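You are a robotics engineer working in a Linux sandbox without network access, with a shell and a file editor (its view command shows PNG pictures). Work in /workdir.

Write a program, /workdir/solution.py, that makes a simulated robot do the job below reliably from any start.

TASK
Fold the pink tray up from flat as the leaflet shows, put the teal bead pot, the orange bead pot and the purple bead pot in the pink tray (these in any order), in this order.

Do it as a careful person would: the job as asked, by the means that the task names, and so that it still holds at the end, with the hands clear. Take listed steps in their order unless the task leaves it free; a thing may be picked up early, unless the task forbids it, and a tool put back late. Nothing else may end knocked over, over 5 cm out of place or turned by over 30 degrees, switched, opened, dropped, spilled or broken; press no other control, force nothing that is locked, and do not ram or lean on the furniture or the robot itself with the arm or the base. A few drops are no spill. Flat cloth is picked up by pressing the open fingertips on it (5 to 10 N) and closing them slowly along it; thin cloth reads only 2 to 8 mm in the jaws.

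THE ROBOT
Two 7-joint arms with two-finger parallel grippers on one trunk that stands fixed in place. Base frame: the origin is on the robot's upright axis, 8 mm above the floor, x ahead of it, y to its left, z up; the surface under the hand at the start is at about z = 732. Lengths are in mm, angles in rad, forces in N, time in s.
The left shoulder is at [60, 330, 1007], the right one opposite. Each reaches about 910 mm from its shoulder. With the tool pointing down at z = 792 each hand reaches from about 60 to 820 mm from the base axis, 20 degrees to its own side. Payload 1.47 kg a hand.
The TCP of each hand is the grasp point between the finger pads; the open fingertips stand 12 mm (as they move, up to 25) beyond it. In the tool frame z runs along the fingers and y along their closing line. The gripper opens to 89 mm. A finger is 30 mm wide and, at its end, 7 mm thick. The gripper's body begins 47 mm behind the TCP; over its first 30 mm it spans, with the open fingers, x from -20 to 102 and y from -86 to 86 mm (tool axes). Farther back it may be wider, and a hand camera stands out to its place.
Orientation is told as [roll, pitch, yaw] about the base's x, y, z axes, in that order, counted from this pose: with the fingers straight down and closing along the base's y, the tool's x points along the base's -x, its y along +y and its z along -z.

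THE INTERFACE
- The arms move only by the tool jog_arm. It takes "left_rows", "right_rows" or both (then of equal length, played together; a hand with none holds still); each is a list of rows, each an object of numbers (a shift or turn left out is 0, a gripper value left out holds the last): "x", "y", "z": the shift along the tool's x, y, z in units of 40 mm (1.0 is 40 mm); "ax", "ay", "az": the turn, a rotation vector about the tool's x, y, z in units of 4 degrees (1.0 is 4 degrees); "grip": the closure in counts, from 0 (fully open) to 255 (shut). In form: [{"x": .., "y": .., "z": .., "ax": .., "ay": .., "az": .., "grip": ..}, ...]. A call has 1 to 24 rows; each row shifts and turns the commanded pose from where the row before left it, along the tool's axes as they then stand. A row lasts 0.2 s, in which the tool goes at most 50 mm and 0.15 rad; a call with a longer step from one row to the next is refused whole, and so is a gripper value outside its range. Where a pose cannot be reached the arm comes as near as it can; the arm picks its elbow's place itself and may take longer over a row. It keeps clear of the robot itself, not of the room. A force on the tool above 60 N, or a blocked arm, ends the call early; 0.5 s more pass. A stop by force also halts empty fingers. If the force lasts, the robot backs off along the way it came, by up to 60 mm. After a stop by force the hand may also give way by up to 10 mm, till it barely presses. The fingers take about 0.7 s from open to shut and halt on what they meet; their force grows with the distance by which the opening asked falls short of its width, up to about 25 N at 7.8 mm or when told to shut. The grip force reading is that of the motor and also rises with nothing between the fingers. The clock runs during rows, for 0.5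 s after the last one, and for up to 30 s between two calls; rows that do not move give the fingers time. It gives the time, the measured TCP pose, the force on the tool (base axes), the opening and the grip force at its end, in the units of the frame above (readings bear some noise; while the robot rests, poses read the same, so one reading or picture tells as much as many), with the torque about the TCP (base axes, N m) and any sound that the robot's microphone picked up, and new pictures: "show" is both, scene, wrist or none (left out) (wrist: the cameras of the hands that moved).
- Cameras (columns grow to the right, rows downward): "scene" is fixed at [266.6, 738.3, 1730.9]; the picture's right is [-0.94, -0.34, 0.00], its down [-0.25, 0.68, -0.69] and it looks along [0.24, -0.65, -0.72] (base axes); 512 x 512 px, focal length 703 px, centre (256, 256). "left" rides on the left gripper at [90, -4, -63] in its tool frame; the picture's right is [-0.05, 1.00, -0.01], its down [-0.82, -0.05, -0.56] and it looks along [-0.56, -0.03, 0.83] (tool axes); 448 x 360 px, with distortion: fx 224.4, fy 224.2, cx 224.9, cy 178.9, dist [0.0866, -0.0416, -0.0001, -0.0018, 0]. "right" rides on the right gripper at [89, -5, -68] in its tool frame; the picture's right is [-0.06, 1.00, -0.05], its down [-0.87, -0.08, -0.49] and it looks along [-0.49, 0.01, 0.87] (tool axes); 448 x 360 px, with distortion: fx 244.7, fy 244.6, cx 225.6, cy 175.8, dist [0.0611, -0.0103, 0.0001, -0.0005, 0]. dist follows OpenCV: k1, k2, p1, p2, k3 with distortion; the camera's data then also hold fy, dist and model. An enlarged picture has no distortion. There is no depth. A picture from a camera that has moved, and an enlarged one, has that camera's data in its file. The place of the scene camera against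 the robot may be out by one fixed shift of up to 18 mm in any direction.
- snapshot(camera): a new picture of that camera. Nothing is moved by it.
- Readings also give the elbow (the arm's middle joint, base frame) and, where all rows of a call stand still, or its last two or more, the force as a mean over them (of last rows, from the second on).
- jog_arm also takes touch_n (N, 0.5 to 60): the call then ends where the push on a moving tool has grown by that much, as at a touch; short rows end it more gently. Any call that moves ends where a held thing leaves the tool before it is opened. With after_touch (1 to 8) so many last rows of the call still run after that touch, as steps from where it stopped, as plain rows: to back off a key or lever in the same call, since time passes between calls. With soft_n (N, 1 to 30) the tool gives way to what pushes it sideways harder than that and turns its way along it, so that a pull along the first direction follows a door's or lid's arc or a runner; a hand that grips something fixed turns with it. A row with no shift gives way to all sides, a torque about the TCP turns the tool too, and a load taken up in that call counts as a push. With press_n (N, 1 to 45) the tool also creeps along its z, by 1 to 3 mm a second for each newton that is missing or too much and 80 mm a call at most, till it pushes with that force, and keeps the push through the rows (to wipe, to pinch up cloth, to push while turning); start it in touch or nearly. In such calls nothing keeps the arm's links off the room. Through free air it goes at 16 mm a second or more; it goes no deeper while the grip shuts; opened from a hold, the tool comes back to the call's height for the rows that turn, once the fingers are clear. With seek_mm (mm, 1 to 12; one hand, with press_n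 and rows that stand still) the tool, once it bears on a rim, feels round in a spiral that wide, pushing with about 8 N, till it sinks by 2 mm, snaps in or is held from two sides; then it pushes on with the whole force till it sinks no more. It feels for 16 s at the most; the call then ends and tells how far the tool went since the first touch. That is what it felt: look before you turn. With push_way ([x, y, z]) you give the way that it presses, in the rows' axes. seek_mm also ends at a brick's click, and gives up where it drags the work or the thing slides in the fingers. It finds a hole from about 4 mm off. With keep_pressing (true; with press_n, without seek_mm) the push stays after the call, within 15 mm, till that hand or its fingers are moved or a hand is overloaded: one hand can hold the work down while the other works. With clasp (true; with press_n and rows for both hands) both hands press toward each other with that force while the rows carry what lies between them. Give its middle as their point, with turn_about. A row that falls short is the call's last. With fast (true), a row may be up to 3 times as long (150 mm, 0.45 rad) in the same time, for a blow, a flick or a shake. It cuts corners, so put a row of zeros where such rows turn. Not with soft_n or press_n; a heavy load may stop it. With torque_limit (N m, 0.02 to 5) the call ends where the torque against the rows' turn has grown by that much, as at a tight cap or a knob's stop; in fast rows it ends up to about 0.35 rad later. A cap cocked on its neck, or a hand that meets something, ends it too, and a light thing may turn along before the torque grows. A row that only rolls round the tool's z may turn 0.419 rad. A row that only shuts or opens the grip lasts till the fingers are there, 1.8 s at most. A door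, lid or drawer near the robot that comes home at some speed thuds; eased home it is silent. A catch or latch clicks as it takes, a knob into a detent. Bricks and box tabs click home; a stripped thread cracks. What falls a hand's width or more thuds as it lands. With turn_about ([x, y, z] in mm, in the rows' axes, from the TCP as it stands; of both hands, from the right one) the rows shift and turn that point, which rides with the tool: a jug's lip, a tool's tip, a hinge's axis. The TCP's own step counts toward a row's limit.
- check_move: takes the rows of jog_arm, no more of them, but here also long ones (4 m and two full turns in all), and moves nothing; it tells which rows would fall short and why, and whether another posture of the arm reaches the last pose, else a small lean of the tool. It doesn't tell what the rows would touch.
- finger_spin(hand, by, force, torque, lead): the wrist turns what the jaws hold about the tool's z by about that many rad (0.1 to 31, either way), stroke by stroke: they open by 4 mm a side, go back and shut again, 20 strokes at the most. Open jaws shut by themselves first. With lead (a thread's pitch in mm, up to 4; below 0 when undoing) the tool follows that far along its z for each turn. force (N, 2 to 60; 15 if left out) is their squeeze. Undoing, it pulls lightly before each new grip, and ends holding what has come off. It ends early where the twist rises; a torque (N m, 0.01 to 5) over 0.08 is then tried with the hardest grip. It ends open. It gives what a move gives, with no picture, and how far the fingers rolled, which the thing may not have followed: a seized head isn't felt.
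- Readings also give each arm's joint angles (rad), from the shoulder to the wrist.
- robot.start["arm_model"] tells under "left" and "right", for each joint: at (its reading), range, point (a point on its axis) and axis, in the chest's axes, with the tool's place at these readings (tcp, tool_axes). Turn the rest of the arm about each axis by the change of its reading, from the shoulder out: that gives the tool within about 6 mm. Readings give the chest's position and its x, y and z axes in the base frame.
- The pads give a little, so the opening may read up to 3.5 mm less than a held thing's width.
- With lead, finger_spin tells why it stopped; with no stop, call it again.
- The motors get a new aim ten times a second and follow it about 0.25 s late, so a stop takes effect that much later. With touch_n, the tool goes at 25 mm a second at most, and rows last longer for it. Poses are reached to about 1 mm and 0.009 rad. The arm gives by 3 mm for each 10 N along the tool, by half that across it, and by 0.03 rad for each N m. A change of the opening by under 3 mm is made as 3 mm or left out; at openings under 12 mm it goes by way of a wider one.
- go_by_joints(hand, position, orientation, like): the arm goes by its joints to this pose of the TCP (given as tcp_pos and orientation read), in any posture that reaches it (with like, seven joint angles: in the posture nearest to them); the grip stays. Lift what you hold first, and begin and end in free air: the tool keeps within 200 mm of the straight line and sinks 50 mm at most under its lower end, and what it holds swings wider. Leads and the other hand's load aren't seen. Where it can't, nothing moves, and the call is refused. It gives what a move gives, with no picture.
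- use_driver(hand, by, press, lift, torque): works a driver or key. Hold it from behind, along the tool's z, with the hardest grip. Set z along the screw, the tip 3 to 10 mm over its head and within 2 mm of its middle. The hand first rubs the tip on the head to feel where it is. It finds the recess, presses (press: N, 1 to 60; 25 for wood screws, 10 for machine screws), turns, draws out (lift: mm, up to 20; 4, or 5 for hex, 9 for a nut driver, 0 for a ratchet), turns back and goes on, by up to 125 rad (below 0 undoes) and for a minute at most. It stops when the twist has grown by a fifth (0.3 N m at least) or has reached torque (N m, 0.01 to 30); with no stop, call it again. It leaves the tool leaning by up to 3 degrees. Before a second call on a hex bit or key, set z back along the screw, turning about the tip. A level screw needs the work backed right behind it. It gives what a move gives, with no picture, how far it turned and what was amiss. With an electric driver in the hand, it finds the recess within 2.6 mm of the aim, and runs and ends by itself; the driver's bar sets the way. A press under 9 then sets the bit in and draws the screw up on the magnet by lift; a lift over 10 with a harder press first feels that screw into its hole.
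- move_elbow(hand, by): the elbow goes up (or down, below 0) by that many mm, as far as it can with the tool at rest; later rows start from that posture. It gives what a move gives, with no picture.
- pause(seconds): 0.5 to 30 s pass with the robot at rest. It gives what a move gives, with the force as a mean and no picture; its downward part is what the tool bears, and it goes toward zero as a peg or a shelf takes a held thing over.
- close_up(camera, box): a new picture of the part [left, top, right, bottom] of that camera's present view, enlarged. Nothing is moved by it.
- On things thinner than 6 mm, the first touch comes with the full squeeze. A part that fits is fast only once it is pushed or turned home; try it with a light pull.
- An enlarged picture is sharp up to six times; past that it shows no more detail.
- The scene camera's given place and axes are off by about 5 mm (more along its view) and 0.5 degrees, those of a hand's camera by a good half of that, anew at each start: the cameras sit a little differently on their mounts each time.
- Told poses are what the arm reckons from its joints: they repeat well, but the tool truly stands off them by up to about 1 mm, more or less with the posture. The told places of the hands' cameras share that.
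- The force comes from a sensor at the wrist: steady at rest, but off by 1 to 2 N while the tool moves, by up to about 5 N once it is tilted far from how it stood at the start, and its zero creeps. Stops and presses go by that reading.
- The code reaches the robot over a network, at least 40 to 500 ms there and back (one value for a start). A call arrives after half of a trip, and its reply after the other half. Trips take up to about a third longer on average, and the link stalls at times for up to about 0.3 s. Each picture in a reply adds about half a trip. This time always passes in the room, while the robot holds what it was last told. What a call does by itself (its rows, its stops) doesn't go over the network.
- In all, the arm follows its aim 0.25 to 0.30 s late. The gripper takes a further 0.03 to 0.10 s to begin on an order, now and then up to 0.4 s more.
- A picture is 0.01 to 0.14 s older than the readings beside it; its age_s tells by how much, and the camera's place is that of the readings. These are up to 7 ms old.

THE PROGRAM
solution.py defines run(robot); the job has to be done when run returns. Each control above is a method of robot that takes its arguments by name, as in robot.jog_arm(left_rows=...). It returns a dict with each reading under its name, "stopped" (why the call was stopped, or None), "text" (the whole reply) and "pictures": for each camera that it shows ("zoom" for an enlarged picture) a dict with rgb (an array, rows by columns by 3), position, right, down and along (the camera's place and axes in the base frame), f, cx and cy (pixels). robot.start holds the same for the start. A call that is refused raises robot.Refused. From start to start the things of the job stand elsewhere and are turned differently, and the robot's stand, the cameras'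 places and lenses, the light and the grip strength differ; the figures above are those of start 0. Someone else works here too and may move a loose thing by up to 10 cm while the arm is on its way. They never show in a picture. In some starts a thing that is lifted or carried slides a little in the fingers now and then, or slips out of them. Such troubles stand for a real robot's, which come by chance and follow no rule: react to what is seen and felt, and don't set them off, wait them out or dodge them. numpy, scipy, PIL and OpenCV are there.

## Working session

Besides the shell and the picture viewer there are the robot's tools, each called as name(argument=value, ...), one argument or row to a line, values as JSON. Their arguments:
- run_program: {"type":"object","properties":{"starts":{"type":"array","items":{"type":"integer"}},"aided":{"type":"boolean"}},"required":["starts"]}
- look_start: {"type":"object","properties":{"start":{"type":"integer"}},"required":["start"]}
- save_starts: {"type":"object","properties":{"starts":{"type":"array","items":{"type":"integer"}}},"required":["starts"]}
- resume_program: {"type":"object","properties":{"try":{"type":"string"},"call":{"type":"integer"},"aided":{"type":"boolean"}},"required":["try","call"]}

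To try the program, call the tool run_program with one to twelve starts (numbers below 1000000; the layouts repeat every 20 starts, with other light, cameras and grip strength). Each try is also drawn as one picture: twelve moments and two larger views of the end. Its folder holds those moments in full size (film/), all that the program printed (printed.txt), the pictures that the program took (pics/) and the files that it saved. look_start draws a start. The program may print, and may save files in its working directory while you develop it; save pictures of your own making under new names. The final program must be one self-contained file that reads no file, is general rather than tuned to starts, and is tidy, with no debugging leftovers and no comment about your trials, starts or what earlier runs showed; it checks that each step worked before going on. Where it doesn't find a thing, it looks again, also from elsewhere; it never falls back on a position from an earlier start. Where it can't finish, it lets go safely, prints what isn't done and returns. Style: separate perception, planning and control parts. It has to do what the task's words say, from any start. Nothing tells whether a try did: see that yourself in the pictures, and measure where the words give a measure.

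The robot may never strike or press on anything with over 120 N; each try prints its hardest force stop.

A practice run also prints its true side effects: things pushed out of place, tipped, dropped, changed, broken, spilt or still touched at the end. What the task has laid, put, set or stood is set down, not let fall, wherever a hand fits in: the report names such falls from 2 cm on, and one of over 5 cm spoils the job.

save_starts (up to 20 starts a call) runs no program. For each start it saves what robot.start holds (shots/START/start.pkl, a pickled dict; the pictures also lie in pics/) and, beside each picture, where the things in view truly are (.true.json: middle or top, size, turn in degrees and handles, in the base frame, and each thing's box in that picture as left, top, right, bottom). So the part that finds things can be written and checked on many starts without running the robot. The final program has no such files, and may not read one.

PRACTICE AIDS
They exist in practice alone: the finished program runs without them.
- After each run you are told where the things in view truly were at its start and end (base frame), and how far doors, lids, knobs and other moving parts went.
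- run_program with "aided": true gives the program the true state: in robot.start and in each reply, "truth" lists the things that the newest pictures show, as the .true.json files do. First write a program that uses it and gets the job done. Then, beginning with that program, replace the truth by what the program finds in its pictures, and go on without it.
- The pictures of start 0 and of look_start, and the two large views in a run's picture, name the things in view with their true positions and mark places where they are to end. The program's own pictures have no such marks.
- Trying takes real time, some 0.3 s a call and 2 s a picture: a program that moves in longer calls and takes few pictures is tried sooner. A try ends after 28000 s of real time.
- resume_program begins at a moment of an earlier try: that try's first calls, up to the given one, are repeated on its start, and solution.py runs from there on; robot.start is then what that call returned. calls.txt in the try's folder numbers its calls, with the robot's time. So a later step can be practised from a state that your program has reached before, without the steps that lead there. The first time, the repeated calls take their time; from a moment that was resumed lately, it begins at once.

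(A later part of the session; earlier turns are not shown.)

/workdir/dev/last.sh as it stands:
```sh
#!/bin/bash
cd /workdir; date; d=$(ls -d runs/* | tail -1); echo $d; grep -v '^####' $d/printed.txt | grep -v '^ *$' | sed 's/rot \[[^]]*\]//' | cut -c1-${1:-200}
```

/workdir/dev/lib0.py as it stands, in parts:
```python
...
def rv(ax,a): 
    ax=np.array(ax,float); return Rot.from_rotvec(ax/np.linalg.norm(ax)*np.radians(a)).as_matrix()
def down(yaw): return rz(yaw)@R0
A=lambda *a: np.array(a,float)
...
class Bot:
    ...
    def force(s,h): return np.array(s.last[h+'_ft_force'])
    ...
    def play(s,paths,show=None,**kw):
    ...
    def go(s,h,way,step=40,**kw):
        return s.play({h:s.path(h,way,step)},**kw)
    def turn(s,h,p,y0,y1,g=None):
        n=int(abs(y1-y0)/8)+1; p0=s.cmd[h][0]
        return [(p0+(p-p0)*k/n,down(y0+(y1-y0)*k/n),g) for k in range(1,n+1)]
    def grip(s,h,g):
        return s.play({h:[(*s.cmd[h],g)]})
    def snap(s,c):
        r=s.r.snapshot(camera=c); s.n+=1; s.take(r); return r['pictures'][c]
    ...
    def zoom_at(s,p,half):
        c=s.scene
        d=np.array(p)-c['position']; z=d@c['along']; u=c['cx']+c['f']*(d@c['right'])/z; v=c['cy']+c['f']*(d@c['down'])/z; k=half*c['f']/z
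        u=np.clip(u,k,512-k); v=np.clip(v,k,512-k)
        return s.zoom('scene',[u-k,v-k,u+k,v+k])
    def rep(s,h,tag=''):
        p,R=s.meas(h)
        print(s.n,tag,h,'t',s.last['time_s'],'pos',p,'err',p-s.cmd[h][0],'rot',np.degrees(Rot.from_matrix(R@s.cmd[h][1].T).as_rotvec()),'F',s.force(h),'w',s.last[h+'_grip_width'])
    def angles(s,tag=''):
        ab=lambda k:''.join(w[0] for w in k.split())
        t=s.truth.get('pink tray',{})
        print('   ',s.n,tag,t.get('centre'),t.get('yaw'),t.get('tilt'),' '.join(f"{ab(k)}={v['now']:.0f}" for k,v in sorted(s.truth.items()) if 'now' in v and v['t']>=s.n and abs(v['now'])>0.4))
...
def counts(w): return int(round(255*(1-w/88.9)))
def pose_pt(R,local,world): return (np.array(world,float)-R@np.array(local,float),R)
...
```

```bash
cd /workdir && cat > dev/e6.py <<'E'
def run(robot):
    b=Bot(robot); b.scene=robot.start['pictures']['scene']
    Z=742; C=A(484.6,154,0)
    b.joints('left',A(360,190,850),down(0))
    b.joints('right',A(530,70,900),down(135))
    b.play({'right':[(*b.cmd['right'],255)],'left':[(*b.cmd['left'],255)]})
    Rh=rv([1,1,0],25)@down(135)
    b.go('right',[pose_pt(Rh,[0,0,25],[508,112,Z+10])])
    b.go('right',[pose_pt(Rh,[0,0,25],[505,109,Z-4])],step=4);b.rep('right')
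    hx=C[0]-58.5
    R=down(0); loc=A(-15,0,24.6); Y=118
    b.go('left',[pose_pt(R,loc,[hx-46-6,Y,Z+20])]); b.rep('left')
    for f in (4,5,3):
        b.go('left',[pose_pt(R,loc,[hx-46-12,Y,Z+10])]); b.sync('left')
        b.go('left',[pose_pt(R,loc,[hx-46-5,Y,Z+2]),pose_pt(R,loc,[hx-46-2,Y,Z-0.5])],step=3); b.rep('left','down')
        def pry(t):
            h=30*np.sin(np.radians(t))*1.1
            return pose_pt(rv([0,1,0],-t)@R,loc,[hx-np.sqrt(46**2-h*h),Y,Z-0.5+h])
        r=b.go('left',[pry(a) for a in (0,0,0,0,0,0,2,5,10,15,20,25,30)],step=14,press_n=f,push_way=[-1,0,0]); b.rep('left','up'); b.rep('right')
        b.snap('left'); b.angles()
        if b.truth['front wall']['now']>10: break
    if b.truth['front wall']['now']<10: print(' '*2500); return
    b.sync('left')
    R1=rv([0,1,0],-30)@R
    b.go('left',[pose_pt(R1,loc,[hx-35,Y,Z+15])],step=3); b.snap('left'); b.angles()
    h=22
    for target in (45,70,90,105,120,135):
        hx=b.truth['front wall']['pivot'][0]
        x=-46*np.cos(np.radians(target)) if target<=90 else (h-1)*np.tan(np.radians(target-90))
        b.go('left',[pose_pt(R,loc,[hx-33,Y,Z+h]),pose_pt(R,loc,[hx+x-1,Y,Z+h])],step=4); b.rep('left','T%d'%target)
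        b.snap('left'); b.angles()
        b.go('left',[pose_pt(R,loc,[hx-33,Y,Z+h]),pose_pt(R,loc,[hx-42,Y,Z+5]),pose_pt(R,loc,[hx-55,Y,Z+5])],step=6)
        b.snap('left'); b.angles('free'); b.sync('left')
        robot.pause(seconds=5); b.n+=1
        b.snap('left'); b.angles('free5')
        b.go('left',[pose_pt(R,loc,[hx-46,Y,Z+4])],step=4)
    b.zoom_at(A(430,180,760),150)
    print(' '*2500)
E
cat dev/lib0.py dev/e6.py > solution.py
```

```text
(no output)
```

run_program(
  starts=[4],
  aided=true,
)

```text
start 4: the program ran to its end; ended at 40 s after 18 calls; force stops 0; side effects: gift tray is still touched; picture: runs/013_start4/film.png
truly, at the start (base frame, mm): pink tray middle [485.0, 154.0, 743.0], turned -90.0 degrees; bead pot middle [376.0, -142.0, 773.0], turned -54.0 degrees; pink tray inside top [489.0, 154.0, 744.0], turned -90.0 degrees; bead pot middle [452.0, -140.0, 773.0], turned -89.0 degrees; bead pot middle [544.0, -145.0, 773.0], turned -119.0 degrees; pot board middle [456.0, -133.0, 748.0], turned -90.0 degrees; pink tray front wall middle [403.0, 154.0, 743.0], turned to -0.0 degrees (shut 90.0, open 0.0); pink tray left front ear middle [404.0, 273.0, 743.0], turned to -0.0 degrees (shut 90.0, open 0.0); pink tray left outer wall middle [484.0, 273.0, 743.0], turned to 0.0 degrees (shut 90.0, open 0.0); pink tray right front ear middle [405.0, 35.0, 743.0], turned to -0.0 degrees (shut 90.0, open 0.0); pink tray back wall middle [566.0, 154.0, 743.0], turned to -0.0 degrees (shut 90.0, open 0.0); pink tray right outer wall middle [485.0, 35.0, 743.0], turned to 0.0 degrees (shut 90.0, open 0.0); pink tray left wall top middle [484.0, 298.0, 743.0], turned to -0.0 degrees (shut 90.0, open 0.0); pink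 tray right wall top middle [485.0, 10.0, 743.0], turned to -0.0 degrees (shut 90.0, open 0.0); pink tray left inner wall middle [484.0, 323.0, 743.0], turned to -0.0 degrees (shut 90.0, open 0.0); pink tray left back ear middle [564.0, 273.0, 743.0], turned to 0.0 degrees (shut 90.0, open 0.0)
truly, at the end (base frame, mm): pink tray middle [490.0, 154.0, 743.0], turned -90.0 degrees; bead pot middle [376.0, -142.0, 773.0], turned -54.0 degrees; pink tray inside top [494.0, 154.0, 744.0], turned -90.0 degrees; bead pot middle [452.0, -140.0, 773.0], turned -89.0 degrees; bead pot middle [544.0, -145.0, 773.0], turned -119.0 degrees; pink tray front wall middle [408.0, 155.0, 743.0], turned to 0.0 degrees (shut 90.0, open 0.0); pink tray right outer wall middle [489.0, 36.0, 743.0], turned to 0.0 degrees (shut 90.0, open 0.0); pink tray back wall middle [571.0, 154.0, 743.0], turned to 0.0 degrees (shut 90.0, open 0.0); pink tray right back ear middle [569.0, 35.0, 743.0], turned to 0.0 degrees (shut 90.0, open 0.0); pink tray right front ear middle [409.0, 36.0, 743.0], turned to 0.0 degrees (shut 90.0, open 0.0); pink tray right wall top middle [489.0, 10.0, 743.0], turned to -0.0 degrees (shut 90.0, open 0.0); pink tray right inner wall middle [489.0, -15.0, 743.0], turned to -0.0 degrees (shut 90.0, open 0.0); pink tray left front ear middle [410.0, 274.0, 743.0], turned to 0.0 degrees (shut 90.0, open 0.0); pink tray left outer wall middle [490.0, 273.0, 743.0], turned to 0.0 degrees (shut 90.0, open 0.0); pink tray left back ear middle [570.0, 273.0, 743.0], turned to 0.0 degrees (shut 90.0, open 0.0); pink tray left wall top middle [491.0, 299.0, 743.0], turned to 0.0 degrees (shut 90.0, open 0.0)
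truly, parts that move: pink tray front wall turns from 90 (shut) to 0 (open) degrees: -0 at the start, -0 to -0 on the way, 0 at the end; pink tray left front ear turns from 90 (shut) to 0 (open) degrees: -0 at the start, -0 to -0 on the way, 0 at the end; pink tray left outer wall turns from 90 (shut) to 0 (open) degrees: 0 at the start, 0 to 0 on the way, 0 at the end; pink tray right front ear turns from 90 (shut) to 0 (open) degrees: -0 at the start, -0 to -0 on the way, 0 at the end; pink tray back wall turns from 90 (shut) to 0 (open) degrees: -0 at the start, -0 to -0 on the way, 0 at the end; pink tray right outer wall turns from 90 (shut) to 0 (open) degrees: 0 at the start, 0 to 0 on the way, 0 at the end; pink tray left wall top turns from 90 (shut) to 0 (open) degrees: -0 at the start, -0 to -0 on the way, 0 at the end; pink tray right wall top turns from 90 (shut) to 0 (open) degrees: -0 at the start, -0 to -0 on the way, -0 at the end
```

```bash
/workdir/dev/last.sh | grep -v '^left\|^right\|^chest'
```

```text
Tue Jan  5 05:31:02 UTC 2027
runs/013_start4
joints left [ 0.44 -0.27  0.    2.7   0.    0.72 -2.71] 0.0 [0.449, -0.276, -0.012, 2.698, -0.005, 0.719, -2.7] None
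joints right [0.71 0.56 0.   1.47 0.   1.12 1.49] 0.0 [0.717, 0.56, -0.016, 1.464, 0.012, 1.121, 1.482] None
5  right t 13.2 pos [514.9 104.1 771.9] err [ 2.43  2.57 11.24]  F [-2.6 -1.5 15.4] w 0.0
6  left t 15.1 pos [358.4 118.  786.4] err [-0.7  0.  -0.2]  F [-0.5  0.1  0.5] w 0.0
8 down left t 18.4 pos [363.1 118.  766.6] err [0.  0.  0.5]  F [-0.6  0.7  1.6] w 0.0
9 up left t 22.1 pos [364.8 118.1 773.5] err [6.93 0.1  1.7 ]  F [ 0.   0.  -0.3] w 0.0
9  right t 22.1 pos [516.2 103.5 771.9] err [ 3.73  1.97 11.24]  F [-0.4 -0.5 14.1] w 0.0
    10  [487.0, 154.0, 743.0] -90.0 0 
12 down left t 26.9 pos [362.7 118.5 766.4] err [-0.4  0.5  0.3]  F [-2.1  0.   2.6] w 0.0
13 up left t 30.5 pos [366.2 118.7 772.4] err [8.33 0.7  0.6 ]  F [ 0.  -0.2 -0.7] w 0.0
13  right t 30.5 pos [517.3 103.4 771.9] err [ 4.83  1.87 11.24]  F [ 0.6 -0.5 14. ] w 0.0
    14  [490.0, 154.0, 743.0] -90.0 0 
16 down left t 35.1 pos [362.7 118.2 766.6] err [-0.4  0.2  0.5]  F [-1.7  0.5  3.3] w 0.0
17 up left t 38.7 pos [366.6 118.5 773.6] err [8.73 0.5  1.8 ]  F [ 0.  -0.3 -0.8] w 0.0
17  right t 38.7 pos [517.2 103.4 771.9] err [ 4.73  1.87 11.24]  F [ 0.7 -0.2 13.6] w 0.0
    18  [490.0, 154.0, 743.0] -90.0 0 
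```

```bash
cd /workdir && cat > dev/e8.py <<'E'
def run(robot):
    b=Bot(robot); b.scene=robot.start['pictures']['scene']
    Z=742
    b.joints('left',A(330,380,900),down(90))
    b.joints('right',A(485,120,900),down(135))
    b.grip('right',counts(70))
    b.go('right',[(A(485,154,Z+26),down(135)),(A(485,154,Z+17),down(135))],step=15);b.rep('right')
    b.go('right',[(A(385,80,Z+17),down(135))],step=10);b.rep('right')
    b.go('right',[(A(385,80,Z+60),down(135))],step=10); b.grip('right',255)
    b.snap('right'); b.angles('dragged')
    C=A(*b.truth['pink tray']['centre']); hx=C[0]-58.5; Y=C[1]
    Rh=rv([1,1,0],25)@down(135)
    b.go('right',[pose_pt(Rh,[0,0,25],[hx+80,Y-25,Z+10])])
    b.go('right',[pose_pt(Rh,[0,0,25],[hx+78,Y-27,Z+0])],step=4);b.rep('right')
    R=down(0); loc=A(-15,0,24.6); R1=rv([0,1,0],-25)@R
    b.go('left',b.turn('left',A(hx-90,Y+40,880),90,0))
    b.go('left',[pose_pt(R1,loc,[hx-56,Y,Z+30]),pose_pt(R1,loc,[hx-56,Y,Z-10])],step=20); b.rep('left')
    b.go('left',[pose_pt(R1,loc,[hx-42,Y,Z-10]),pose_pt(R1,loc,[hx-39,Y,Z-5]),pose_pt(R1,loc,[hx-36,Y,Z+5]),pose_pt(R1,loc,[hx-32,Y,Z+15])],step=3); b.rep('left')
    b.snap('left'); b.angles()
    h=22
    for target in (45,70,90,105,120,135):
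        hx=b.truth['front wall']['pivot'][0]
        x=-46*np.cos(np.radians(target)) if target<=90 else (h-1)*np.tan(np.radians(target-90))
        b.go('left',[pose_pt(R,loc,[hx-33,Y,Z+h]),pose_pt(R,loc,[hx+x-1,Y,Z+h])],step=4); b.rep('left','T%d'%target)
        b.snap('left'); b.angles()
        b.go('left',[pose_pt(R,loc,[hx-33,Y,Z+h]),pose_pt(R,loc,[hx-40,Y,Z+5]),pose_pt(R,loc,[hx-46,Y,Z+3])],step=6); b.rep('left')
        b.snap('left'); b.angles('free'); b.sync('left')
        robot.pause(seconds=5); b.n+=1
        b.snap('left'); b.angles('free5')
    b.zoom_at(A(hx,Y,760),150)
    print(' '*2500)
E
cat dev/lib0.py dev/e8.py > solution.py
```

```text
(no output)
```

run_program(
  starts=[4],
  aided=true,
)

```text
start 4: the program ran to its end; ended at 130 s after 51 calls; force stops 1, the hardest at 120 N; side effects: gift tray is still touched; picture: runs/014_start4/film.png
truly, at the start (base frame, mm): pink tray middle [485.0, 154.0, 743.0], turned -90.0 degrees; bead pot middle [376.0, -142.0, 773.0], turned -54.0 degrees; pink tray inside top [489.0, 154.0, 744.0], turned -90.0 degrees; bead pot middle [452.0, -140.0, 773.0], turned -89.0 degrees; bead pot middle [544.0, -145.0, 773.0], turned -119.0 degrees; pot board middle [456.0, -133.0, 748.0], turned -90.0 degrees; pink tray front wall middle [403.0, 154.0, 743.0], turned to -0.0 degrees (shut 90.0, open 0.0); pink tray left front ear middle [404.0, 273.0, 743.0], turned to -0.0 degrees (shut 90.0, open 0.0); pink tray left outer wall middle [484.0, 273.0, 743.0], turned to 0.0 degrees (shut 90.0, open 0.0); pink tray right front ear middle [405.0, 35.0, 743.0], turned to -0.0 degrees (shut 90.0, open 0.0); pink tray back wall middle [566.0, 154.0, 743.0], turned to -0.0 degrees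 (shut 90.0, open 0.0); pink tray right outer wall middle [485.0, 35.0, 743.0], turned to 0.0 degrees (shut 90.0, open 0.0); pink tray left wall top middle [484.0, 298.0, 743.0], turned to -0.0 degrees (shut 90.0, open 0.0); pink tray right wall top middle [485.0, 10.0, 743.0], turned to -0.0 degrees (shut 90.0, open 0.0); pink tray left inner wall middle [484.0, 323.0, 743.0], turned to -0.0 degrees (shut 90.0, open 0.0); pink tray left back ear middle [564.0, 273.0, 743.0], turned to 0.0 degrees (shut 90.0, open 0.0)
truly, at the end (base frame, mm): pink tray middle [447.0, 132.0, 743.0], turned -91.0 degrees; pink tray inside top [451.0, 132.0, 744.0], turned -91.0 degrees; bead pot middle [452.0, -140.0, 773.0], turned -89.0 degrees; bead pot middle [544.0, -145.0, 773.0], turned -119.0 degrees; pink tray front wall middle [366.0, 132.0, 743.0], turned to -0.0 degrees (shut 90.0, open 0.0); pink tray back wall middle [529.0, 131.0, 743.0], turned to 0.0 degrees (shut 90.0, open 0.0); pink tray right outer wall middle [446.0, 13.0, 743.0], turned to 0.0 degrees (shut 90.0, open 0.0); pink tray right back ear middle [526.0, 12.0, 743.0], turned to 0.0 degrees (shut 90.0, open 0.0); pink tray right wall top middle [446.0, -13.0, 743.0], turned to -0.0 degrees (shut 90.0, open 0.0); pink tray right front ear middle [366.0, 14.0, 743.0], turned to 0.0 degrees (shut 90.0, open 0.0); pink tray left front ear middle [369.0, 251.0, 743.0], turned to 0.1 degrees (shut 90.0, open 0.0); pink tray right inner wall middle [446.0, -37.0, 743.0], turned to -0.0 degrees (shut 90.0, open 0.0); pink tray left outer wall middle [449.0, 251.0, 743.0], turned to 0.0 degrees (shut 90.0, open 0.0); pink tray left back ear middle [529.0, 250.0, 743.0], turned to 0.0 degrees (shut 90.0, open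 0.0); pink tray left wall top middle [449.0, 276.0, 743.0], turned to -0.0 degrees (shut 90.0, open 0.0); pink tray left inner wall middle [449.0, 301.0, 743.0], turned to -0.0 degrees (shut 90.0, open 0.0)
truly, parts that move: pink tray front wall turns from 90 (shut) to 0 (open) degrees: -0 at the start, -0 to -0 on the way, -0 at the end; pink tray left front ear turns from 90 (shut) to 0 (open) degrees: -0 at the start, -0 to 0.1 on the way, 0.1 at the end; pink tray left outer wall turns from 90 (shut) to 0 (open) degrees: 0 at the start, 0 to 0 on the way, 0 at the end; pink tray right front ear turns from 90 (shut) to 0 (open) degrees: -0 at the start, -0 to -0 on the way, 0 at the end; pink tray back wall turns from 90 (shut) to 0 (open) degrees: -0 at the start, -0 to -0 on the way, 0 at the end; pink tray right outer wall turns from 90 (shut) to 0 (open) degrees: 0 at the start, 0 to 0 on the way, 0 at the end; pink tray left wall top turns from 90 (shut) to 0 (open) degrees: -0 at the start, -0 to -0 on the way, -0 at the end; pink tray right wall top turns from 90 (shut) to 0 (open) degrees: -0 at the start, -0 to -0 on the way, -0 at the end
```

```bash
/workdir/dev/last.sh | grep -v '^left\|^right\|^chest'
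```

```text
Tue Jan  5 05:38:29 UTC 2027
runs/014_start4
joints left [-0.18 -0.62  0.    2.79  0.    0.97 -1.75] 0.0 [-0.183, -0.62, 0.0, 2.791, -0.002, 0.972, -1.752] None
joints right [0.81 0.56 0.   1.46 0.   1.12 1.6 ] 0.0 [0.815, 0.565, -0.002, 1.456, 0.002, 1.124, 1.597] None
4  right t 12.8 pos [485.2 155.2 762.4] err [0.2 1.2 3.4]  F [-1.7 -1.4  4.9] w 70.3
5  right t 16.5 pos [386.4  80.5 762.3] err [1.4 0.5 3.3]  F [2.3 0.9 4.9] w 70.7
    8 dragged [447.0, 132.0, 743.0] -91.0 0 
10  right t 25.1 pos [474.3  98.9 771.7] err [0.33 1.37 7.04]  F [-3.5 -2.6 11.5] w 0.0
stopped 12 stopped in row 8 (left hand): the force on the tool passed its limit at 120 N (the readings are from after the stop); the commanded pose is now the measured one
12  left t 34.1 pos [308.1 131.6 759.7] err [0. 0. 0.]  F [-2.  1.  8.] w 89.3
13  left t 38.6 pos [333.4 132.4 771.9] err [ 0.89  0.4  -1.06]  F [-0.1 -0.1 -0.8] w 88.9
    14  [447.0, 132.0, 743.0] -91.0 0 
15 T45 left t 41.5 pos [341.5 132.2 787.9] err [ 1.03  0.2  -0.7 ]  F [-0.2 -0.1  0.4] w 88.9
    16  [447.0, 132.0, 743.0] -91.0 0 
17  left t 44.6 pos [328.4 132.3 768.7] err [ 0.4  0.3 -0.9]  F [-0.4  0.3  0. ] w 88.9
    18 free [447.0, 132.0, 743.0] -91.0 0 
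    20 free5 [447.0, 132.0, 743.0] -91.0 0 
21 T70 left t 55.0 pos [357.6 131.8 788.8] err [ 0.33 -0.2   0.2 ]  F [-0.3 -0.2  0.1] w 88.9
    22  [447.0, 132.0, 743.0] -91.0 0 
23  left t 58.6 pos [328.5 132.2 769.5] err [ 0.5  0.2 -0.1]  F [-0.4  0.   0.3] w 88.9
    24 free [447.0, 132.0, 743.0] -91.0 0 
    26 free5 [447.0, 132.0, 743.0] -91.0 0 
27 T90 left t 69.6 pos [373.  131.7 788.9] err [ 0.  -0.3  0.3]  F [-0.5 -0.2  0.2] w 88.9
    28  [447.0, 132.0, 743.0] -91.0 0 
29  left t 73.6 pos [328.  131.8 770.5] err [ 0.  -0.2  0.9]  F [-0.5  0.  -0.1] w 88.9
    30 free [447.0, 132.0, 743.0] -91.0 0 
    32 free5 [447.0, 132.0, 743.0] -91.0 0 
33 T105 left t 84.9 pos [379.4 131.9 788.6] err [ 0.77 -0.1   0.  ]  F [-0.4 -0.1  0.2] w 88.9
    34  [447.0, 132.0, 743.0] -91.0 0 
35  left t 89.2 pos [328.2 132.  769.7] err [0.2 0.  0.1]  F [-0.1 -0.3  0.2] w 88.9
    36 free [447.0, 132.0, 743.0] -91.0 0 
    38 free5 [447.0, 132.0, 743.0] -91.0 0 
39 T120 left t 101.0 pos [384.3 132.1 788. ] err [-0.82  0.1  -0.6 ]  F [ 0.  -0.4  0.2] w 88.9
    40  [447.0, 132.0, 743.0] -91.0 0 
41  left t 105.5 pos [327.5 131.8 769.6] err [-0.5 -0.2  0. ]  F [-0.5 -0.2 -0.1] w 88.9
    42 free [447.0, 132.0, 743.0] -91.0 0 
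    44 free5 [447.0, 132.0, 743.0] -91.0 0 
45 T135 left t 117.7 pos [394.9 131.9 788.5] err [ 0.9 -0.1 -0.1]  F [-0.2 -0.3  0.1] w 88.9
    46  [447.0, 132.0, 743.0] -91.0 0 
47  left t 122.4 pos [327.7 131.6 770.1] err [-0.3 -0.4  0.5]  F [ 0.  -0.1  0.3] w 88.9
    48 free [447.0, 132.0, 743.0] -91.0 0 
    50 free5 [447.0, 132.0, 743.0] -91.0 0 
```

```bash
cd /workdir && cat > dev/e9.py <<'E'
def run(robot):
    b=Bot(robot); b.scene=robot.start['pictures']['scene']
    Z=742; C=A(484.6,154,0)
    b.joints('left',A(360,225,850),down(0))
    b.joints('right',A(485,70,900),down(90))
    b.play({'right':[(*b.cmd['right'],counts(70))],'left':[(*b.cmd['left'],255)]})
    b.go('right',[(A(495,85,770),down(90))])
    b.go('right',[(A(495,85,763),down(90)),(A(493.5,83.5,753),down(90))],step=3); b.rep('right')
    hx=C[0]-58.5
    R=down(0); loc=A(-15,0,24.6); Y=215
    b.go('left',[pose_pt(R,loc,[hx-46-6,Y,Z+20])]); b.rep('left')
    ok=0
    for f in (4,6,8,10,7):
        b.go('left',[pose_pt(R,loc,[hx-46-12,Y,Z+14])]); b.sync('left')
        b.go('left',[pose_pt(R,loc,[hx-46-5,Y,Z+2]),pose_pt(R,loc,[hx-46-3,Y,Z-0.3])],step=3); b.rep('left','down')
        for d in range(0,12):
            b.go('left',[pose_pt(R,loc,[hx-46+d,Y,Z-0.3+0.1*d])]); b.rep('left','d%d'%d)
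            if b.force('left')[0]<-f: break
        def pry(t):
            h=30*np.sin(np.radians(t))*1.05
            return pose_pt(rv([0,1,0],-t)@R,loc,[hx+d+t/20-np.sqrt(46**2-h*h),Y,Z+0.1*d+h])
        r=b.go('left',[pry(a) for a in (3,8,15,22,30)],step=14); b.rep('left','up'); b.rep('right')
        b.snap('left'); b.angles('f=%d'%f)
        if b.truth['front wall']['now']>10: ok+=1
    if b.truth['front wall']['now']<10: print(' '*2500); return
    hx=b.truth['front wall']['pivot'][0]
    R1=rv([0,1,0],-30)@R
    b.go('left',[pose_pt(R1,loc,[hx-33,Y,Z+15])],step=3); b.snap('left'); b.angles()
    h=22
    for target in (45,70,90,105,120,135):
        hx=b.truth['front wall']['pivot'][0]
        x=-46*np.cos(np.radians(target)) if target<=90 else (h-1)*np.tan(np.radians(target-90))
        b.go('left',[pose_pt(R,loc,[hx-33,Y,Z+h]),pose_pt(R,loc,[hx+x-1,Y,Z+h])],step=4); b.rep('left','T%d'%target)
        b.snap('left'); b.angles()
        b.go('left',[pose_pt(R,loc,[hx-33,Y,Z+h]),pose_pt(R,loc,[hx-42,Y,Z+5]),pose_pt(R,loc,[hx-55,Y,Z+5])],step=6)
        b.snap('left'); b.angles('free'); b.sync('left')
        robot.pause(seconds=5); b.n+=1
        b.snap('left'); b.angles('free5')
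        b.go('left',[pose_pt(R,loc,[hx-46,Y,Z+4])],step=4)
    b.zoom_at(A(430,180,760),150)
    print(' '*2500)
E
cat dev/lib0.py dev/e9.py > solution.py
```

```text
(no output)
```

run_program(
  starts=[4],
  aided=true,
)

```text
start 4: the program ran to its end; ended at 112 s after 74 calls; force stops 0; side effects: gift tray is still touched; picture: runs/015_start4/film.png
truly, at the start (base frame, mm): pink tray middle [485.0, 154.0, 743.0], turned -90.0 degrees; bead pot middle [376.0, -142.0, 773.0], turned -54.0 degrees; pink tray inside top [489.0, 154.0, 744.0], turned -90.0 degrees; bead pot middle [452.0, -140.0, 773.0], turned -89.0 degrees; bead pot middle [544.0, -145.0, 773.0], turned -119.0 degrees; pot board middle [456.0, -133.0, 748.0], turned -90.0 degrees; pink tray front wall middle [403.0, 154.0, 743.0], turned to -0.0 degrees (shut 90.0, open 0.0); pink tray left front ear middle [404.0, 273.0, 743.0], turned to -0.0 degrees (shut 90.0, open 0.0); pink tray left outer wall middle [484.0, 273.0, 743.0], turned to 0.0 degrees (shut 90.0, open 0.0); pink tray right front ear middle [405.0, 35.0, 743.0], turned to -0.0 degrees (shut 90.0, open 0.0); pink tray back wall middle [566.0, 154.0, 743.0], turned to -0.0 degrees (shut 90.0, open 0.0); pink tray right outer wall middle [485.0, 35.0, 743.0], turned to 0.0 degrees (shut 90.0, open 0.0); pink tray left wall top middle [484.0, 298.0, 743.0], turned to -0.0 degrees (shut 90.0, open 0.0); pink tray right wall top middle [485.0, 10.0, 743.0], turned to -0.0 degrees (shut 90.0, open 0.0); pink tray left inner wall middle [484.0, 323.0, 743.0], turned to -0.0 degrees (shut 90.0, open 0.0); pink tray left back ear middle [564.0, 273.0, 743.0], turned to 0.0 degrees (shut 90.0, open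 0.0)
truly, at the end (base frame, mm): pink tray middle [493.0, 156.0, 743.0], turned -93.0 degrees; pink tray inside top [497.0, 155.0, 744.0], turned -93.0 degrees; bead pot middle [452.0, -140.0, 773.0], turned -89.0 degrees; pink tray right outer wall middle [486.0, 37.0, 743.0], turned to 0.0 degrees (shut 90.0, open 0.0); pink tray front wall middle [412.0, 160.0, 744.0], turned to 0.5 degrees (shut 90.0, open 0.0); pink tray right wall top middle [485.0, 12.0, 743.0], turned to -0.0 degrees (shut 90.0, open 0.0); pink tray left front ear middle [420.0, 279.0, 744.0], turned to 0.0 degrees (shut 90.0, open 0.0); pink tray right back ear middle [566.0, 32.0, 743.0], turned to 0.0 degrees (shut 90.0, open 0.0); pink tray right front ear middle [406.0, 42.0, 744.0], turned to 0.0 degrees (shut 90.0, open 0.0); pink tray back wall middle [575.0, 151.0, 743.0], turned to 0.0 degrees (shut 90.0, open 0.0); pink tray right inner wall middle [483.0, -13.0, 743.0], turned to -0.0 degrees (shut 90.0, open 0.0); pink tray left outer wall middle [500.0, 274.0, 743.0], turned to -0.0 degrees (shut 90.0, open 0.0); pink tray left wall top middle [502.0, 300.0, 743.0], turned to -0.0 degrees (shut 90.0, open 0.0); pink tray left inner wall middle [503.0, 324.0, 743.0], turned to 0.0 degrees (shut 90.0, open 0.0); pink tray left back ear middle [580.0, 269.0, 743.0], turned to 0.0 degrees (shut 90.0, open 0.0); pot board middle [456.0, -133.0, 748.0], turned -90.0 degrees
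truly, parts that move: pink tray front wall turns from 90 (shut) to 0 (open) degrees: -0 at the start, -0 to 0.5 on the way, 0.5 at the end; pink tray left front ear turns from 90 (shut) to 0 (open) degrees: -0 at the start, -0 to -0 on the way, 0 at the end; pink tray left outer wall turns from 90 (shut) to 0 (open) degrees: 0 at the start, 0 to 0 on the way, -0 at the end; pink tray right front ear turns from 90 (shut) to 0 (open) degrees: -0 at the start, -0 to -0 on the way, 0 at the end; pink tray back wall turns from 90 (shut) to 0 (open) degrees: -0 at the start, -0 to -0 on the way, 0 at the end; pink tray right outer wall turns from 90 (shut) to 0 (open) degrees: 0 at the start, 0 to 0 on the way, 0 at the end; pink tray left wall top turns from 90 (shut) to 0 (open) degrees: -0 at the start, -0 to -0 on the way, -0 at the end; pink tray right wall top turns from 90 (shut) to 0 (open) degrees: -0 at the start, -0 to -0 on the way, -0 at the end
```

```bash
/workdir/dev/last.sh | grep -v '^left\|^right\|^chest'
```

```text
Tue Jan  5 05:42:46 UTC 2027
runs/015_start4
joints left [ 0.34 -0.32  0.    2.74  0.    0.73 -2.81] 0.0 [0.36, -0.325, -0.024, 2.74, -0.012, 0.726, -2.796] None
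joints right [0.76 0.44 0.   1.65 0.   1.05 2.33] 0.0 [0.775, 0.445, -0.024, 1.644, 0.009, 1.058, 2.32] None
5  right t 14.6 pos [495.4  85.3 761.9] err [1.9 1.8 8.9]  F [-2.3 -2.9 12.9] w 71.4
6  left t 16.1 pos [359.3 214.8 787. ] err [ 0.2 -0.2  0.4]  F [0.2 0.1 0.3] w 0.0
8 down left t 19.6 pos [362.9 214.9 766.7] err [ 0.8 -0.1  0.4]  F [-0.5  0.2  0.4] w 0.0
9 d0 left t 20.9 pos [364.9 214.5 766.8] err [-0.2 -0.5  0.5]  F [-2.3 -0.6  1.2] w 0.0
10 d1 left t 22.2 pos [365.9 215.3 766.7] err [-0.2  0.3  0.3]  F [-3.6 -0.1  1.3] w 0.0
11 d2 left t 23.4 pos [366.2 215.4 766.8] err [-0.9  0.4  0.3]  F [-5.   1.   2.3] w 0.0
12 up left t 25.9 pos [361.4 215.6 772.1] err [0.31 0.6  0.35]  F [ 0.2  0.  -0.6] w 0.0
12  right t 25.9 pos [495.9  85.6 762. ] err [2.4 2.1 9. ]  F [-1.  -1.3 11.4] w 71.4
    13 f=4 [488.0, 155.0, 743.0] -91.0 0 
15 down left t 31.2 pos [362.1 215.4 766.5] err [0.  0.4 0.2]  F [-0.1 -0.1  0.5] w 0.0
16 d0 left t 32.4 pos [363.7 215.4 766.8] err [-1.4  0.4  0.5]  F [-2.1  1.1  3.8] w 0.0
17 d1 left t 33.6 pos [365.1 215.6 766.6] err [-1.   0.6  0.2]  F [-2.4 -0.3  3.6] w 0.0
18 d2 left t 35.0 pos [366.9 215.2 766.8] err [-0.2  0.2  0.3]  F [-0.5  0.1  0.3] w 0.0
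19 d3 left t 36.1 pos [367.5 215.4 766.9] err [-0.6  0.4  0.3]  F [-0.7  0.1  0.3] w 0.0
20 d4 left t 37.4 pos [368.3 215.5 767. ] err [-0.8  0.5  0.3]  F [-0.6 -0.1  0.3] w 0.0
21 d5 left t 38.5 pos [369.  215.8 766.9] err [-1.1  0.8  0.1]  F [-1.  -0.2  0.3] w 0.0
22 d6 left t 39.8 pos [369.2 215.8 766.7] err [-1.9  0.8 -0.2]  F [-4.7  0.8  1.7] w 0.0
23 d7 left t 41.0 pos [369.2 215.8 766.7] err [-2.9  0.8 -0.3]  F [-5.1  0.9  2.2] w 0.0
24 d8 left t 42.2 pos [369.6 215.9 766.7] err [-3.5  0.9 -0.4]  F [-6.4  0.7  2.8] w 0.0
25 up left t 44.6 pos [367.1 215.1 773. ] err [0.01 0.1  0.65]  F [ 0.1  0.  -1. ] w 0.0
25  right t 44.6 pos [496.8  86.1 761.7] err [3.3 2.6 8.7]  F [-0.1 -0.5 10.9] w 71.4
    26 f=6 [491.0, 155.0, 743.0] -92.0 0 fw=0
28 down left t 49.9 pos [362.4 215.  766.8] err [0.3 0.  0.5]  F [-0.6 -0.1  0.2] w 0.0
29 d0 left t 51.0 pos [365.1 214.7 766.7] err [ 0.  -0.3  0.4]  F [-0.2  0.2  0.4] w 0.0
30 d1 left t 52.2 pos [366.1 214.8 766.7] err [ 0.  -0.2  0.3]  F [-0.5  0.2  0.4] w 0.0
31 d2 left t 53.4 pos [366.9 215.1 766.8] err [-0.2  0.1  0.3]  F [-0.4  0.   0.4] w 0.0
32 d3 left t 54.5 pos [367.7 215.3 767. ] err [-0.4  0.3  0.4]  F [-0.4  0.1  0.3] w 0.0
33 d4 left t 55.7 pos [368.9 214.4 767.1] err [-0.2 -0.6  0.4]  F [-0.4  0.1  0.2] w 0.0
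34 d5 left t 57.0 pos [370.7 215.2 767.1] err [0.6 0.2 0.3]  F [-0.7  0.1  0.4] w 0.0
35 d6 left t 58.1 pos [371.5 215.1 767.2] err [0.4 0.1 0.3]  F [-0.7  0.   0.3] w 0.0
36 d7 left t 59.4 pos [372.1 215.4 767.4] err [0.  0.4 0.4]  F [-0.9  0.1  0.1] w 0.0
37 d8 left t 60.5 pos [373.  214.7 767.3] err [-0.1 -0.3  0.2]  F [-1.2  0.3 -0.1] w 0.0
38 d9 left t 61.8 pos [373.  214.8 767. ] err [-1.1 -0.2 -0.2]  F [-3.2 -0.3  0.4] w 0.0
39 d10 left t 63.0 pos [373.7 215.3 766.9] err [-1.4  0.3 -0.4]  F [-3.9 -0.5  0.4] w 0.0
40 d11 left t 64.2 pos [373.9 215.4 767.1] err [-2.2  0.4 -0.3]  F [-4.3  0.4  0. ] w 0.0
41 up left t 66.9 pos [370.2 214.7 773.3] err [ 0.11 -0.3   0.65]  F [ 0.  -0.1 -0.7] w 0.0
41  right t 66.9 pos [497.3  86.1 761.7] err [3.8 2.6 8.7]  F [ 0.6 -0.4 10.5] w 71.1
    42 f=8 [493.0, 156.0, 743.0] -94.0 0 
44 down left t 72.0 pos [362.2 214.8 766.8] err [ 0.1 -0.2  0.5]  F [-0.5  0.   0.4] w 0.0
45 d0 left t 73.2 pos [364.3 214.8 766.7] err [-0.8 -0.2  0.4]  F [-0.2  0.1  0.1] w 0.0
46 d1 left t 74.3 pos [365.1 215.5 766.8] err [-1.   0.5  0.4]  F [0.1 0.1 0.1] w 0.0
47 d2 left t 75.6 pos [366.3 214.5 766.8] err [-0.8 -0.5  0.3]  F [-0.1  0.   0.1] w 0.0
48 d3 left t 76.8 pos [367.3 214.7 766.9] err [-0.8 -0.3  0.3]  F [-0.3  0.   0.1] w 0.0
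49 d4 left t 78.0 pos [369.1 215.2 767. ] err [0.  0.2 0.3]  F [-0.3 -0.1  0.2] w 0.0
50 d5 left t 79.2 pos [369.7 215.5 766.9] err [-0.4  0.5  0.1]  F [-0.3 -0.3  0. ] w 0.0
51 d6 left t 80.4 pos [370.8 214.5 767.3] err [-0.3 -0.5  0.4]  F [-0.4 -0.4  0.1] w 0.0
52 d7 left t 81.6 pos [371.6 215.  767.1] err [-0.5  0.   0.1]  F [-0.4 -0.3  0.2] w 0.0
53 d8 left t 82.9 pos [372.6 215.1 767. ] err [-0.5  0.1 -0.1]  F [-0.6 -0.4  0.6] w 0.0
54 d9 left t 84.1 pos [373.4 215.5 767.4] err [-0.7  0.5  0.2]  F [-0.6 -0.2  0.5] w 0.0
55 d10 left t 85.3 pos [374.6 214.5 767.4] err [-0.5 -0.5  0.1]  F [-0.5 -0.1  0.2] w 0.0
56 d11 left t 86.5 pos [375.7 214.8 767.4] err [-0.4 -0.2 -0. ]  F [-0.3 -0.3  0.2] w 0.0
57 up left t 88.9 pos [369.5 215.3 772.9] err [-0.59  0.3   0.25]  F [ 0.  -0.4 -0.8] w 0.0
57  right t 88.9 pos [497.2  86.1 761.7] err [3.7 2.6 8.7]  F [ 0.6 -0.4 10.6] w 71.1
    58 f=10 [493.0, 156.0, 743.0] -93.0 0 
60 down left t 94.2 pos [362.2 214.6 766.8] err [ 0.1 -0.4  0.5]  F [-0.3 -0.4  0.4] w 0.0
61 d0 left t 95.3 pos [365.1 214.6 766.8] err [ 0.  -0.4  0.5]  F [-0.1 -0.5  0.3] w 0.0
62 d1 left t 96.5 pos [366.2 214.7 766.9] err [ 0.1 -0.3  0.5]  F [-0.2 -0.1  0.3] w 0.0
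63 d2 left t 97.7 pos [367.1 214.  767. ] err [ 0.  -1.   0.5]  F [-0.4 -0.2  0. ] w 0.0
64 d3 left t 98.8 pos [368.  214.4 766.9] err [-0.1 -0.6  0.3]  F [-0.6 -0.1  0.4] w 0.0
65 d4 left t 100.0 pos [369.  214.6 767. ] err [-0.1 -0.4  0.3]  F [-0.4 -0.1  0.3] w 0.0
66 d5 left t 101.3 pos [369.8 214.9 767.1] err [-0.3 -0.1  0.3]  F [-0.5  0.   0.2] w 0.0
67 d6 left t 102.4 pos [371.9 214.3 767.3] err [ 0.8 -0.7  0.4]  F [-0.1 -0.2  0.1] w 0.0
68 d7 left t 103.6 pos [372.6 214.5 767.2] err [ 0.5 -0.5  0.2]  F [-0.2 -0.3  0. ] w 0.0
69 d8 left t 104.8 pos [373.7 214.7 767.3] err [ 0.6 -0.3  0.2]  F [-0.2 -0.2  0.2] w 0.0
70 d9 left t 106.0 pos [374.3 215.  767.4] err [0.2 0.  0.2]  F [-0.3  0.1  0.3] w 0.0
71 d10 left t 107.3 pos [375.4 214.1 767.4] err [ 0.3 -0.9  0.1]  F [-0.1 -0.2  0. ] w 0.0
72 d11 left t 108.5 pos [376.2 214.5 767.6] err [ 0.1 -0.5  0.2]  F [-0.3  0.   0.1] w 0.0
73 up left t 110.8 pos [370.2 213.9 772.9] err [ 0.11 -1.1   0.25]  F [ 0.3 -0.3 -0.9] w 0.0
73  right t 110.8 pos [497.2  86.2 761.7] err [3.7 2.7 8.7]  F [ 0.3 -0.8 10.8] w 71.1
    74 f=7 [493.0, 156.0, 743.0] -93.0 0 fw=0
```

```bash
cd /workdir && cat > dev/e10.py <<'E'
def run(robot):
    b=Bot(robot); b.scene=robot.start['pictures']['scene']
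    Z=742; C=A(484.6,154,0)
    b.joints('left',A(395,190,850),down(0))
    b.joints('right',A(560,60,900),down(0))
    b.play({'right':[(*b.cmd['right'],255)],'left':[(*b.cmd['left'],counts(70))]})
    b.go('left',[(A(397,190,770),down(0))])
    b.go('left',[(A(397,190,763),down(0)),(A(396,190.5,757),down(0))],step=3); b.rep('left')
    hx=C[0]-58.5
    R=down(0); loc=A(15,0,24.6); Y=140; L=163
    b.go('right',[pose_pt(R,loc,[hx+L+6,Y,Z+60]),pose_pt(R,loc,[hx+L+6,Y,Z+15])]); b.rep('right')
    b.go('right',[pose_pt(R,loc,[hx+L+5,Y,Z+2]),pose_pt(R,loc,[hx+L+3,Y,Z-1]),pose_pt(R,loc,[hx+L-1,Y,Z-1])],step=3); b.rep('right','down')
    arc=lambda a: pose_pt(R,loc,[hx+L*np.cos(np.radians(a)),Y,Z-1+L*np.sin(np.radians(a))])
    b.cmd['right']=arc(0)
    for seq in ((0,0,0,0,0.3,0.6,1.2,2,3,4,5),(6,7,8,9,10),(12,14,16,18,20),(22,24,26,28,30),(32,34,36,38,40),(42,44,46,48,50)):
        r=b.go('right',[arc(a) for a in seq],step=14,press_n=3.5,push_way=[1,0,0]); b.rep('right','up'); b.rep('left')
        b.snap('right'); b.angles()
        if b.truth['front wall']['now']<2: print(' '*2500); return
    b.snap('scene')
    b.sync('right')
    b.go('right',[pose_pt(R,loc,[hx+L+10,Y,Z+120])],step=5); b.snap('right'); b.angles('free')
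    robot.pause(seconds=5); b.n+=1
    b.snap('right'); b.angles('free5')
    b.go('left',[(A(390,190,850),down(0))],step=10)
    b.snap('right'); b.angles('off')
    robot.pause(seconds=20); b.n+=1
    b.snap('right'); b.angles('free20')
    print(' '*2500)
E
cat dev/lib0.py dev/e10.py > solution.py
```

```text
(no output)
```

run_program(
  starts=[4],
  aided=true,
)

```text
start 4: the program ran to its end; ended at 26 s after 13 calls; force stops 0; side effects: gift tray front is still touched; picture: runs/016_start4/film.png
truly, at the start (base frame, mm): pink tray middle [485.0, 154.0, 743.0], turned -90.0 degrees; bead pot middle [376.0, -142.0, 773.0], turned -54.0 degrees; pink tray inside top [489.0, 154.0, 744.0], turned -90.0 degrees; bead pot middle [452.0, -140.0, 773.0], turned -89.0 degrees; bead pot middle [544.0, -145.0, 773.0], turned -119.0 degrees; pot board middle [456.0, -133.0, 748.0], turned -90.0 degrees; pink tray front wall middle [403.0, 154.0, 743.0], turned to -0.0 degrees (shut 90.0, open 0.0); pink tray left front ear middle [404.0, 273.0, 743.0], turned to -0.0 degrees (shut 90.0, open 0.0); pink tray left outer wall middle [484.0, 273.0, 743.0], turned to 0.0 degrees (shut 90.0, open 0.0); pink tray right front ear middle [405.0, 35.0, 743.0], turned to -0.0 degrees (shut 90.0, open 0.0); pink tray back wall middle [566.0, 154.0, 743.0], turned to -0.0 degrees (shut 90.0, open 0.0); pink tray right outer wall middle [485.0, 35.0, 743.0], turned to 0.0 degrees (shut 90.0, open 0.0); pink tray left wall top middle [484.0, 298.0, 743.0], turned to -0.0 degrees (shut 90.0, open 0.0); pink tray right wall top middle [485.0, 10.0, 743.0], turned to -0.0 degrees (shut 90.0, open 0.0); pink tray left inner wall middle [484.0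, 323.0, 743.0], turned to -0.0 degrees (shut 90.0, open 0.0); pink tray left back ear middle [564.0, 273.0, 743.0], turned to 0.0 degrees (shut 90.0, open 0.0)
truly, at the end (base frame, mm): pink tray middle [485.0, 154.0, 744.0], turned -90.0 degrees; bead pot middle [376.0, -142.0, 773.0], turned -54.0 degrees; pink tray inside top [489.0, 154.0, 745.0], turned -90.0 degrees; bead pot middle [452.0, -140.0, 773.0], turned -89.0 degrees; bead pot middle [544.0, -145.0, 773.0], turned -119.0 degrees; pink tray front wall middle [403.0, 154.0, 743.0], turned to 0.6 degrees (shut 90.0, open 0.0); pink tray back wall middle [566.0, 154.0, 745.0], turned to 0.5 degrees (shut 90.0, open 0.0); pink tray left front ear middle [405.0, 273.0, 743.0], turned to 0.1 degrees (shut 90.0, open 0.0); pink tray left outer wall middle [485.0, 273.0, 744.0], turned to 0.0 degrees (shut 90.0, open 0.0); pink tray right back ear middle [565.0, 35.0, 745.0], turned to -0.0 degrees (shut 90.0, open 0.0); pink tray left wall top middle [485.0, 298.0, 744.0], turned to -0.0 degrees (shut 90.0, open 0.0); gift tray leaflet middle [730.0, 208.0, 875.0], turned -94.0 degrees; pink tray left back ear middle [565.0, 273.0, 745.0], turned to 0.0 degrees (shut 90.0, open 0.0); pink tray right front ear middle [405.0, 35.0, 743.0], turned to 0.0 degrees (shut 90.0, open 0.0); pink tray left inner wall middle [485.0, 323.0, 744.0], turned to -0.0 degrees (shut 90.0, open 0.0); pink tray right outer wall middle [485.0, 35.0, 744.0], turned to -0.0 degrees (shut 90.0, open 0.0)
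truly, parts that move: pink tray front wall turns from 90 (shut) to 0 (open) degrees: -0 at the start, -0 to 9.3 on the way, 0.6 at the end; pink tray left front ear turns from 90 (shut) to 0 (open) degrees: -0 at the start, -0 to 0.1 on the way, 0.1 at the end; pink tray left outer wall turns from 90 (shut) to 0 (open) degrees: 0 at the start, 0 to 0.2 on the way, 0 at the end; pink tray right front ear turns from 90 (shut) to 0 (open) degrees: -0 at the start, -0 to -0 on the way, 0 at the end; pink tray back wall turns from 90 (shut) to 0 (open) degrees: -0 at the start, -0 to 2.1 on the way, 0.5 at the end; pink tray right outer wall turns from 90 (shut) to 0 (open) degrees: 0 at the start, 0 to 0.1 on the way, -0 at the end; pink tray left wall top turns from 90 (shut) to 0 (open) degrees: -0 at the start, -0 to -0 on the way, -0 at the end; pink tray right wall top turns from 90 (shut) to 0 (open) degrees: -0 at the start, -0 to -0 on the way, -0 at the end
```

```bash
/workdir/dev/last.sh | grep -v '^left\|^right\|^chest'
```

```text
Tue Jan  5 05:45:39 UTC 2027
runs/016_start4
joints left [ 0.4  -0.16  0.    2.59  0.    0.72 -2.75] 0.0001 [0.408, -0.166, -0.012, 2.594, -0.002, 0.712, -2.751] None
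joints right [ 0.66  0.62  0.    1.36  0.    1.16 -2.48] 0.0001 [0.675, 0.62, -0.017, 1.368, 0.01, 1.154, -2.485] None
5  left t 11.2 pos [397.2 190.2 762.3] err [ 1.2 -0.3  5.3]  F [-2.9  0.8 11.9] w 71.4
6  right t 13.7 pos [610.  140.  781.9] err [-0.1  0.   0.3]  F [-0.2 -0.2 -0.2] w 0.0
7 down right t 16.5 pos [604.2 139.7 766.3] err [ 1.1 -0.3  0.7]  F [2.4 0.6 0.8] w 0.0
8 up right t 19.7 pos [603.4 139.5 780. ] err [-0.08 -0.5   0.19]  F [4.4 0.6 0. ] w 0.0
8  left t 19.7 pos [397.1 190.2 762.3] err [ 1.1 -0.3  5.3]  F [-3.3  0.8 12.2] w 71.4
    9  [484.0, 154.0, 748.0] -90.0 5 bw=0 fw=5
10 up right t 22.3 pos [601.7 139.4 794.6] err [ 0.08 -0.6   0.7 ]  F [ 3.  -0.7 -0.1] w 0.0
10  left t 22.3 pos [397.1 190.2 762.3] err [ 1.1 -0.3  5.3]  F [-3.3  0.7 12.1] w 71.4
    11  [484.0, 154.0, 753.0] -90.0 9 bw=2 fw=9
12 up right t 25.0 pos [593.9 140.4 821.2] err [-0.37  0.4  -0.15]  F [-0.2 -0.2 -0.1] w 0.0
12  left t 25.0 pos [397.2 190.2 762.3] err [ 1.2 -0.3  5.3]  F [-3.1  0.8 12.1] w 71.4
    13  [485.0, 154.0, 744.0] -90.0 1 bw=0 fw=1
```

```bash
cd /workdir && cat > dev/e11.py <<'E'
def run(robot):
    b=Bot(robot); print(list(robot.start.keys()))
    Z=742; C=A(484.6,154,0)
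    hx=C[0]-58.5
    R=down(0); loc=A(15,0,24.6); Y=140; L=163
    b.go('right',[pose_pt(R,loc,[hx+L+6,Y,Z+60]),pose_pt(R,loc,[hx+L+6,Y,Z+15])]); b.rep('right')
    b.go('right',[pose_pt(R,loc,[hx+L+5,Y,Z+2]),pose_pt(R,loc,[hx+L+3,Y,Z-1]),pose_pt(R,loc,[hx+L-1,Y,Z-1])],step=3); b.rep('right','down')
    arc=lambda a: pose_pt(R,loc,[hx+L*np.cos(np.radians(a)),Y,Z-1+L*np.sin(np.radians(a))])
    b.cmd['right']=arc(0)
    for seq in ((0,0,0,0.3,0.6,1.2,2,3,4,5,6,8,10,12,14,16,18,20),(22,24,26,28,30),(32,34,36,38,40),(42,44,46,48,50)):
        if seq[0]<30: r=b.go('right',[arc(a) for a in seq],step=14,press_n=4,push_way=[1,0,0])
        else: r=b.go('right',[arc(a) for a in seq],step=14)
        b.rep('right','up'); b.rep('left')
        b.snap('right'); b.angles()
        if b.truth['front wall']['now']<2: print(' '*2500); return
    b.snap('scene')
    b.sync('right')
    b.go('right',[pose_pt(R,loc,[hx+L+10,Y,Z+120])],step=5); b.snap('right'); b.angles('free')
    robot.pause(seconds=5); b.n+=1
    b.snap('right'); b.angles('free5')
    b.go('left',[(A(390,190,850),down(0))],step=10)
    b.snap('right'); b.angles('off')
    robot.pause(seconds=20); b.n+=1
    b.snap('right'); b.angles('free20')
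    print(' '*2500)
E
cat dev/lib0.py dev/e11.py > solution.py; tail -3 runs/016_start4/calls.txt
```

```text
11 22.9 s snapshot
12 25.0 s jog_arm
13 25.5 s snapshot
```

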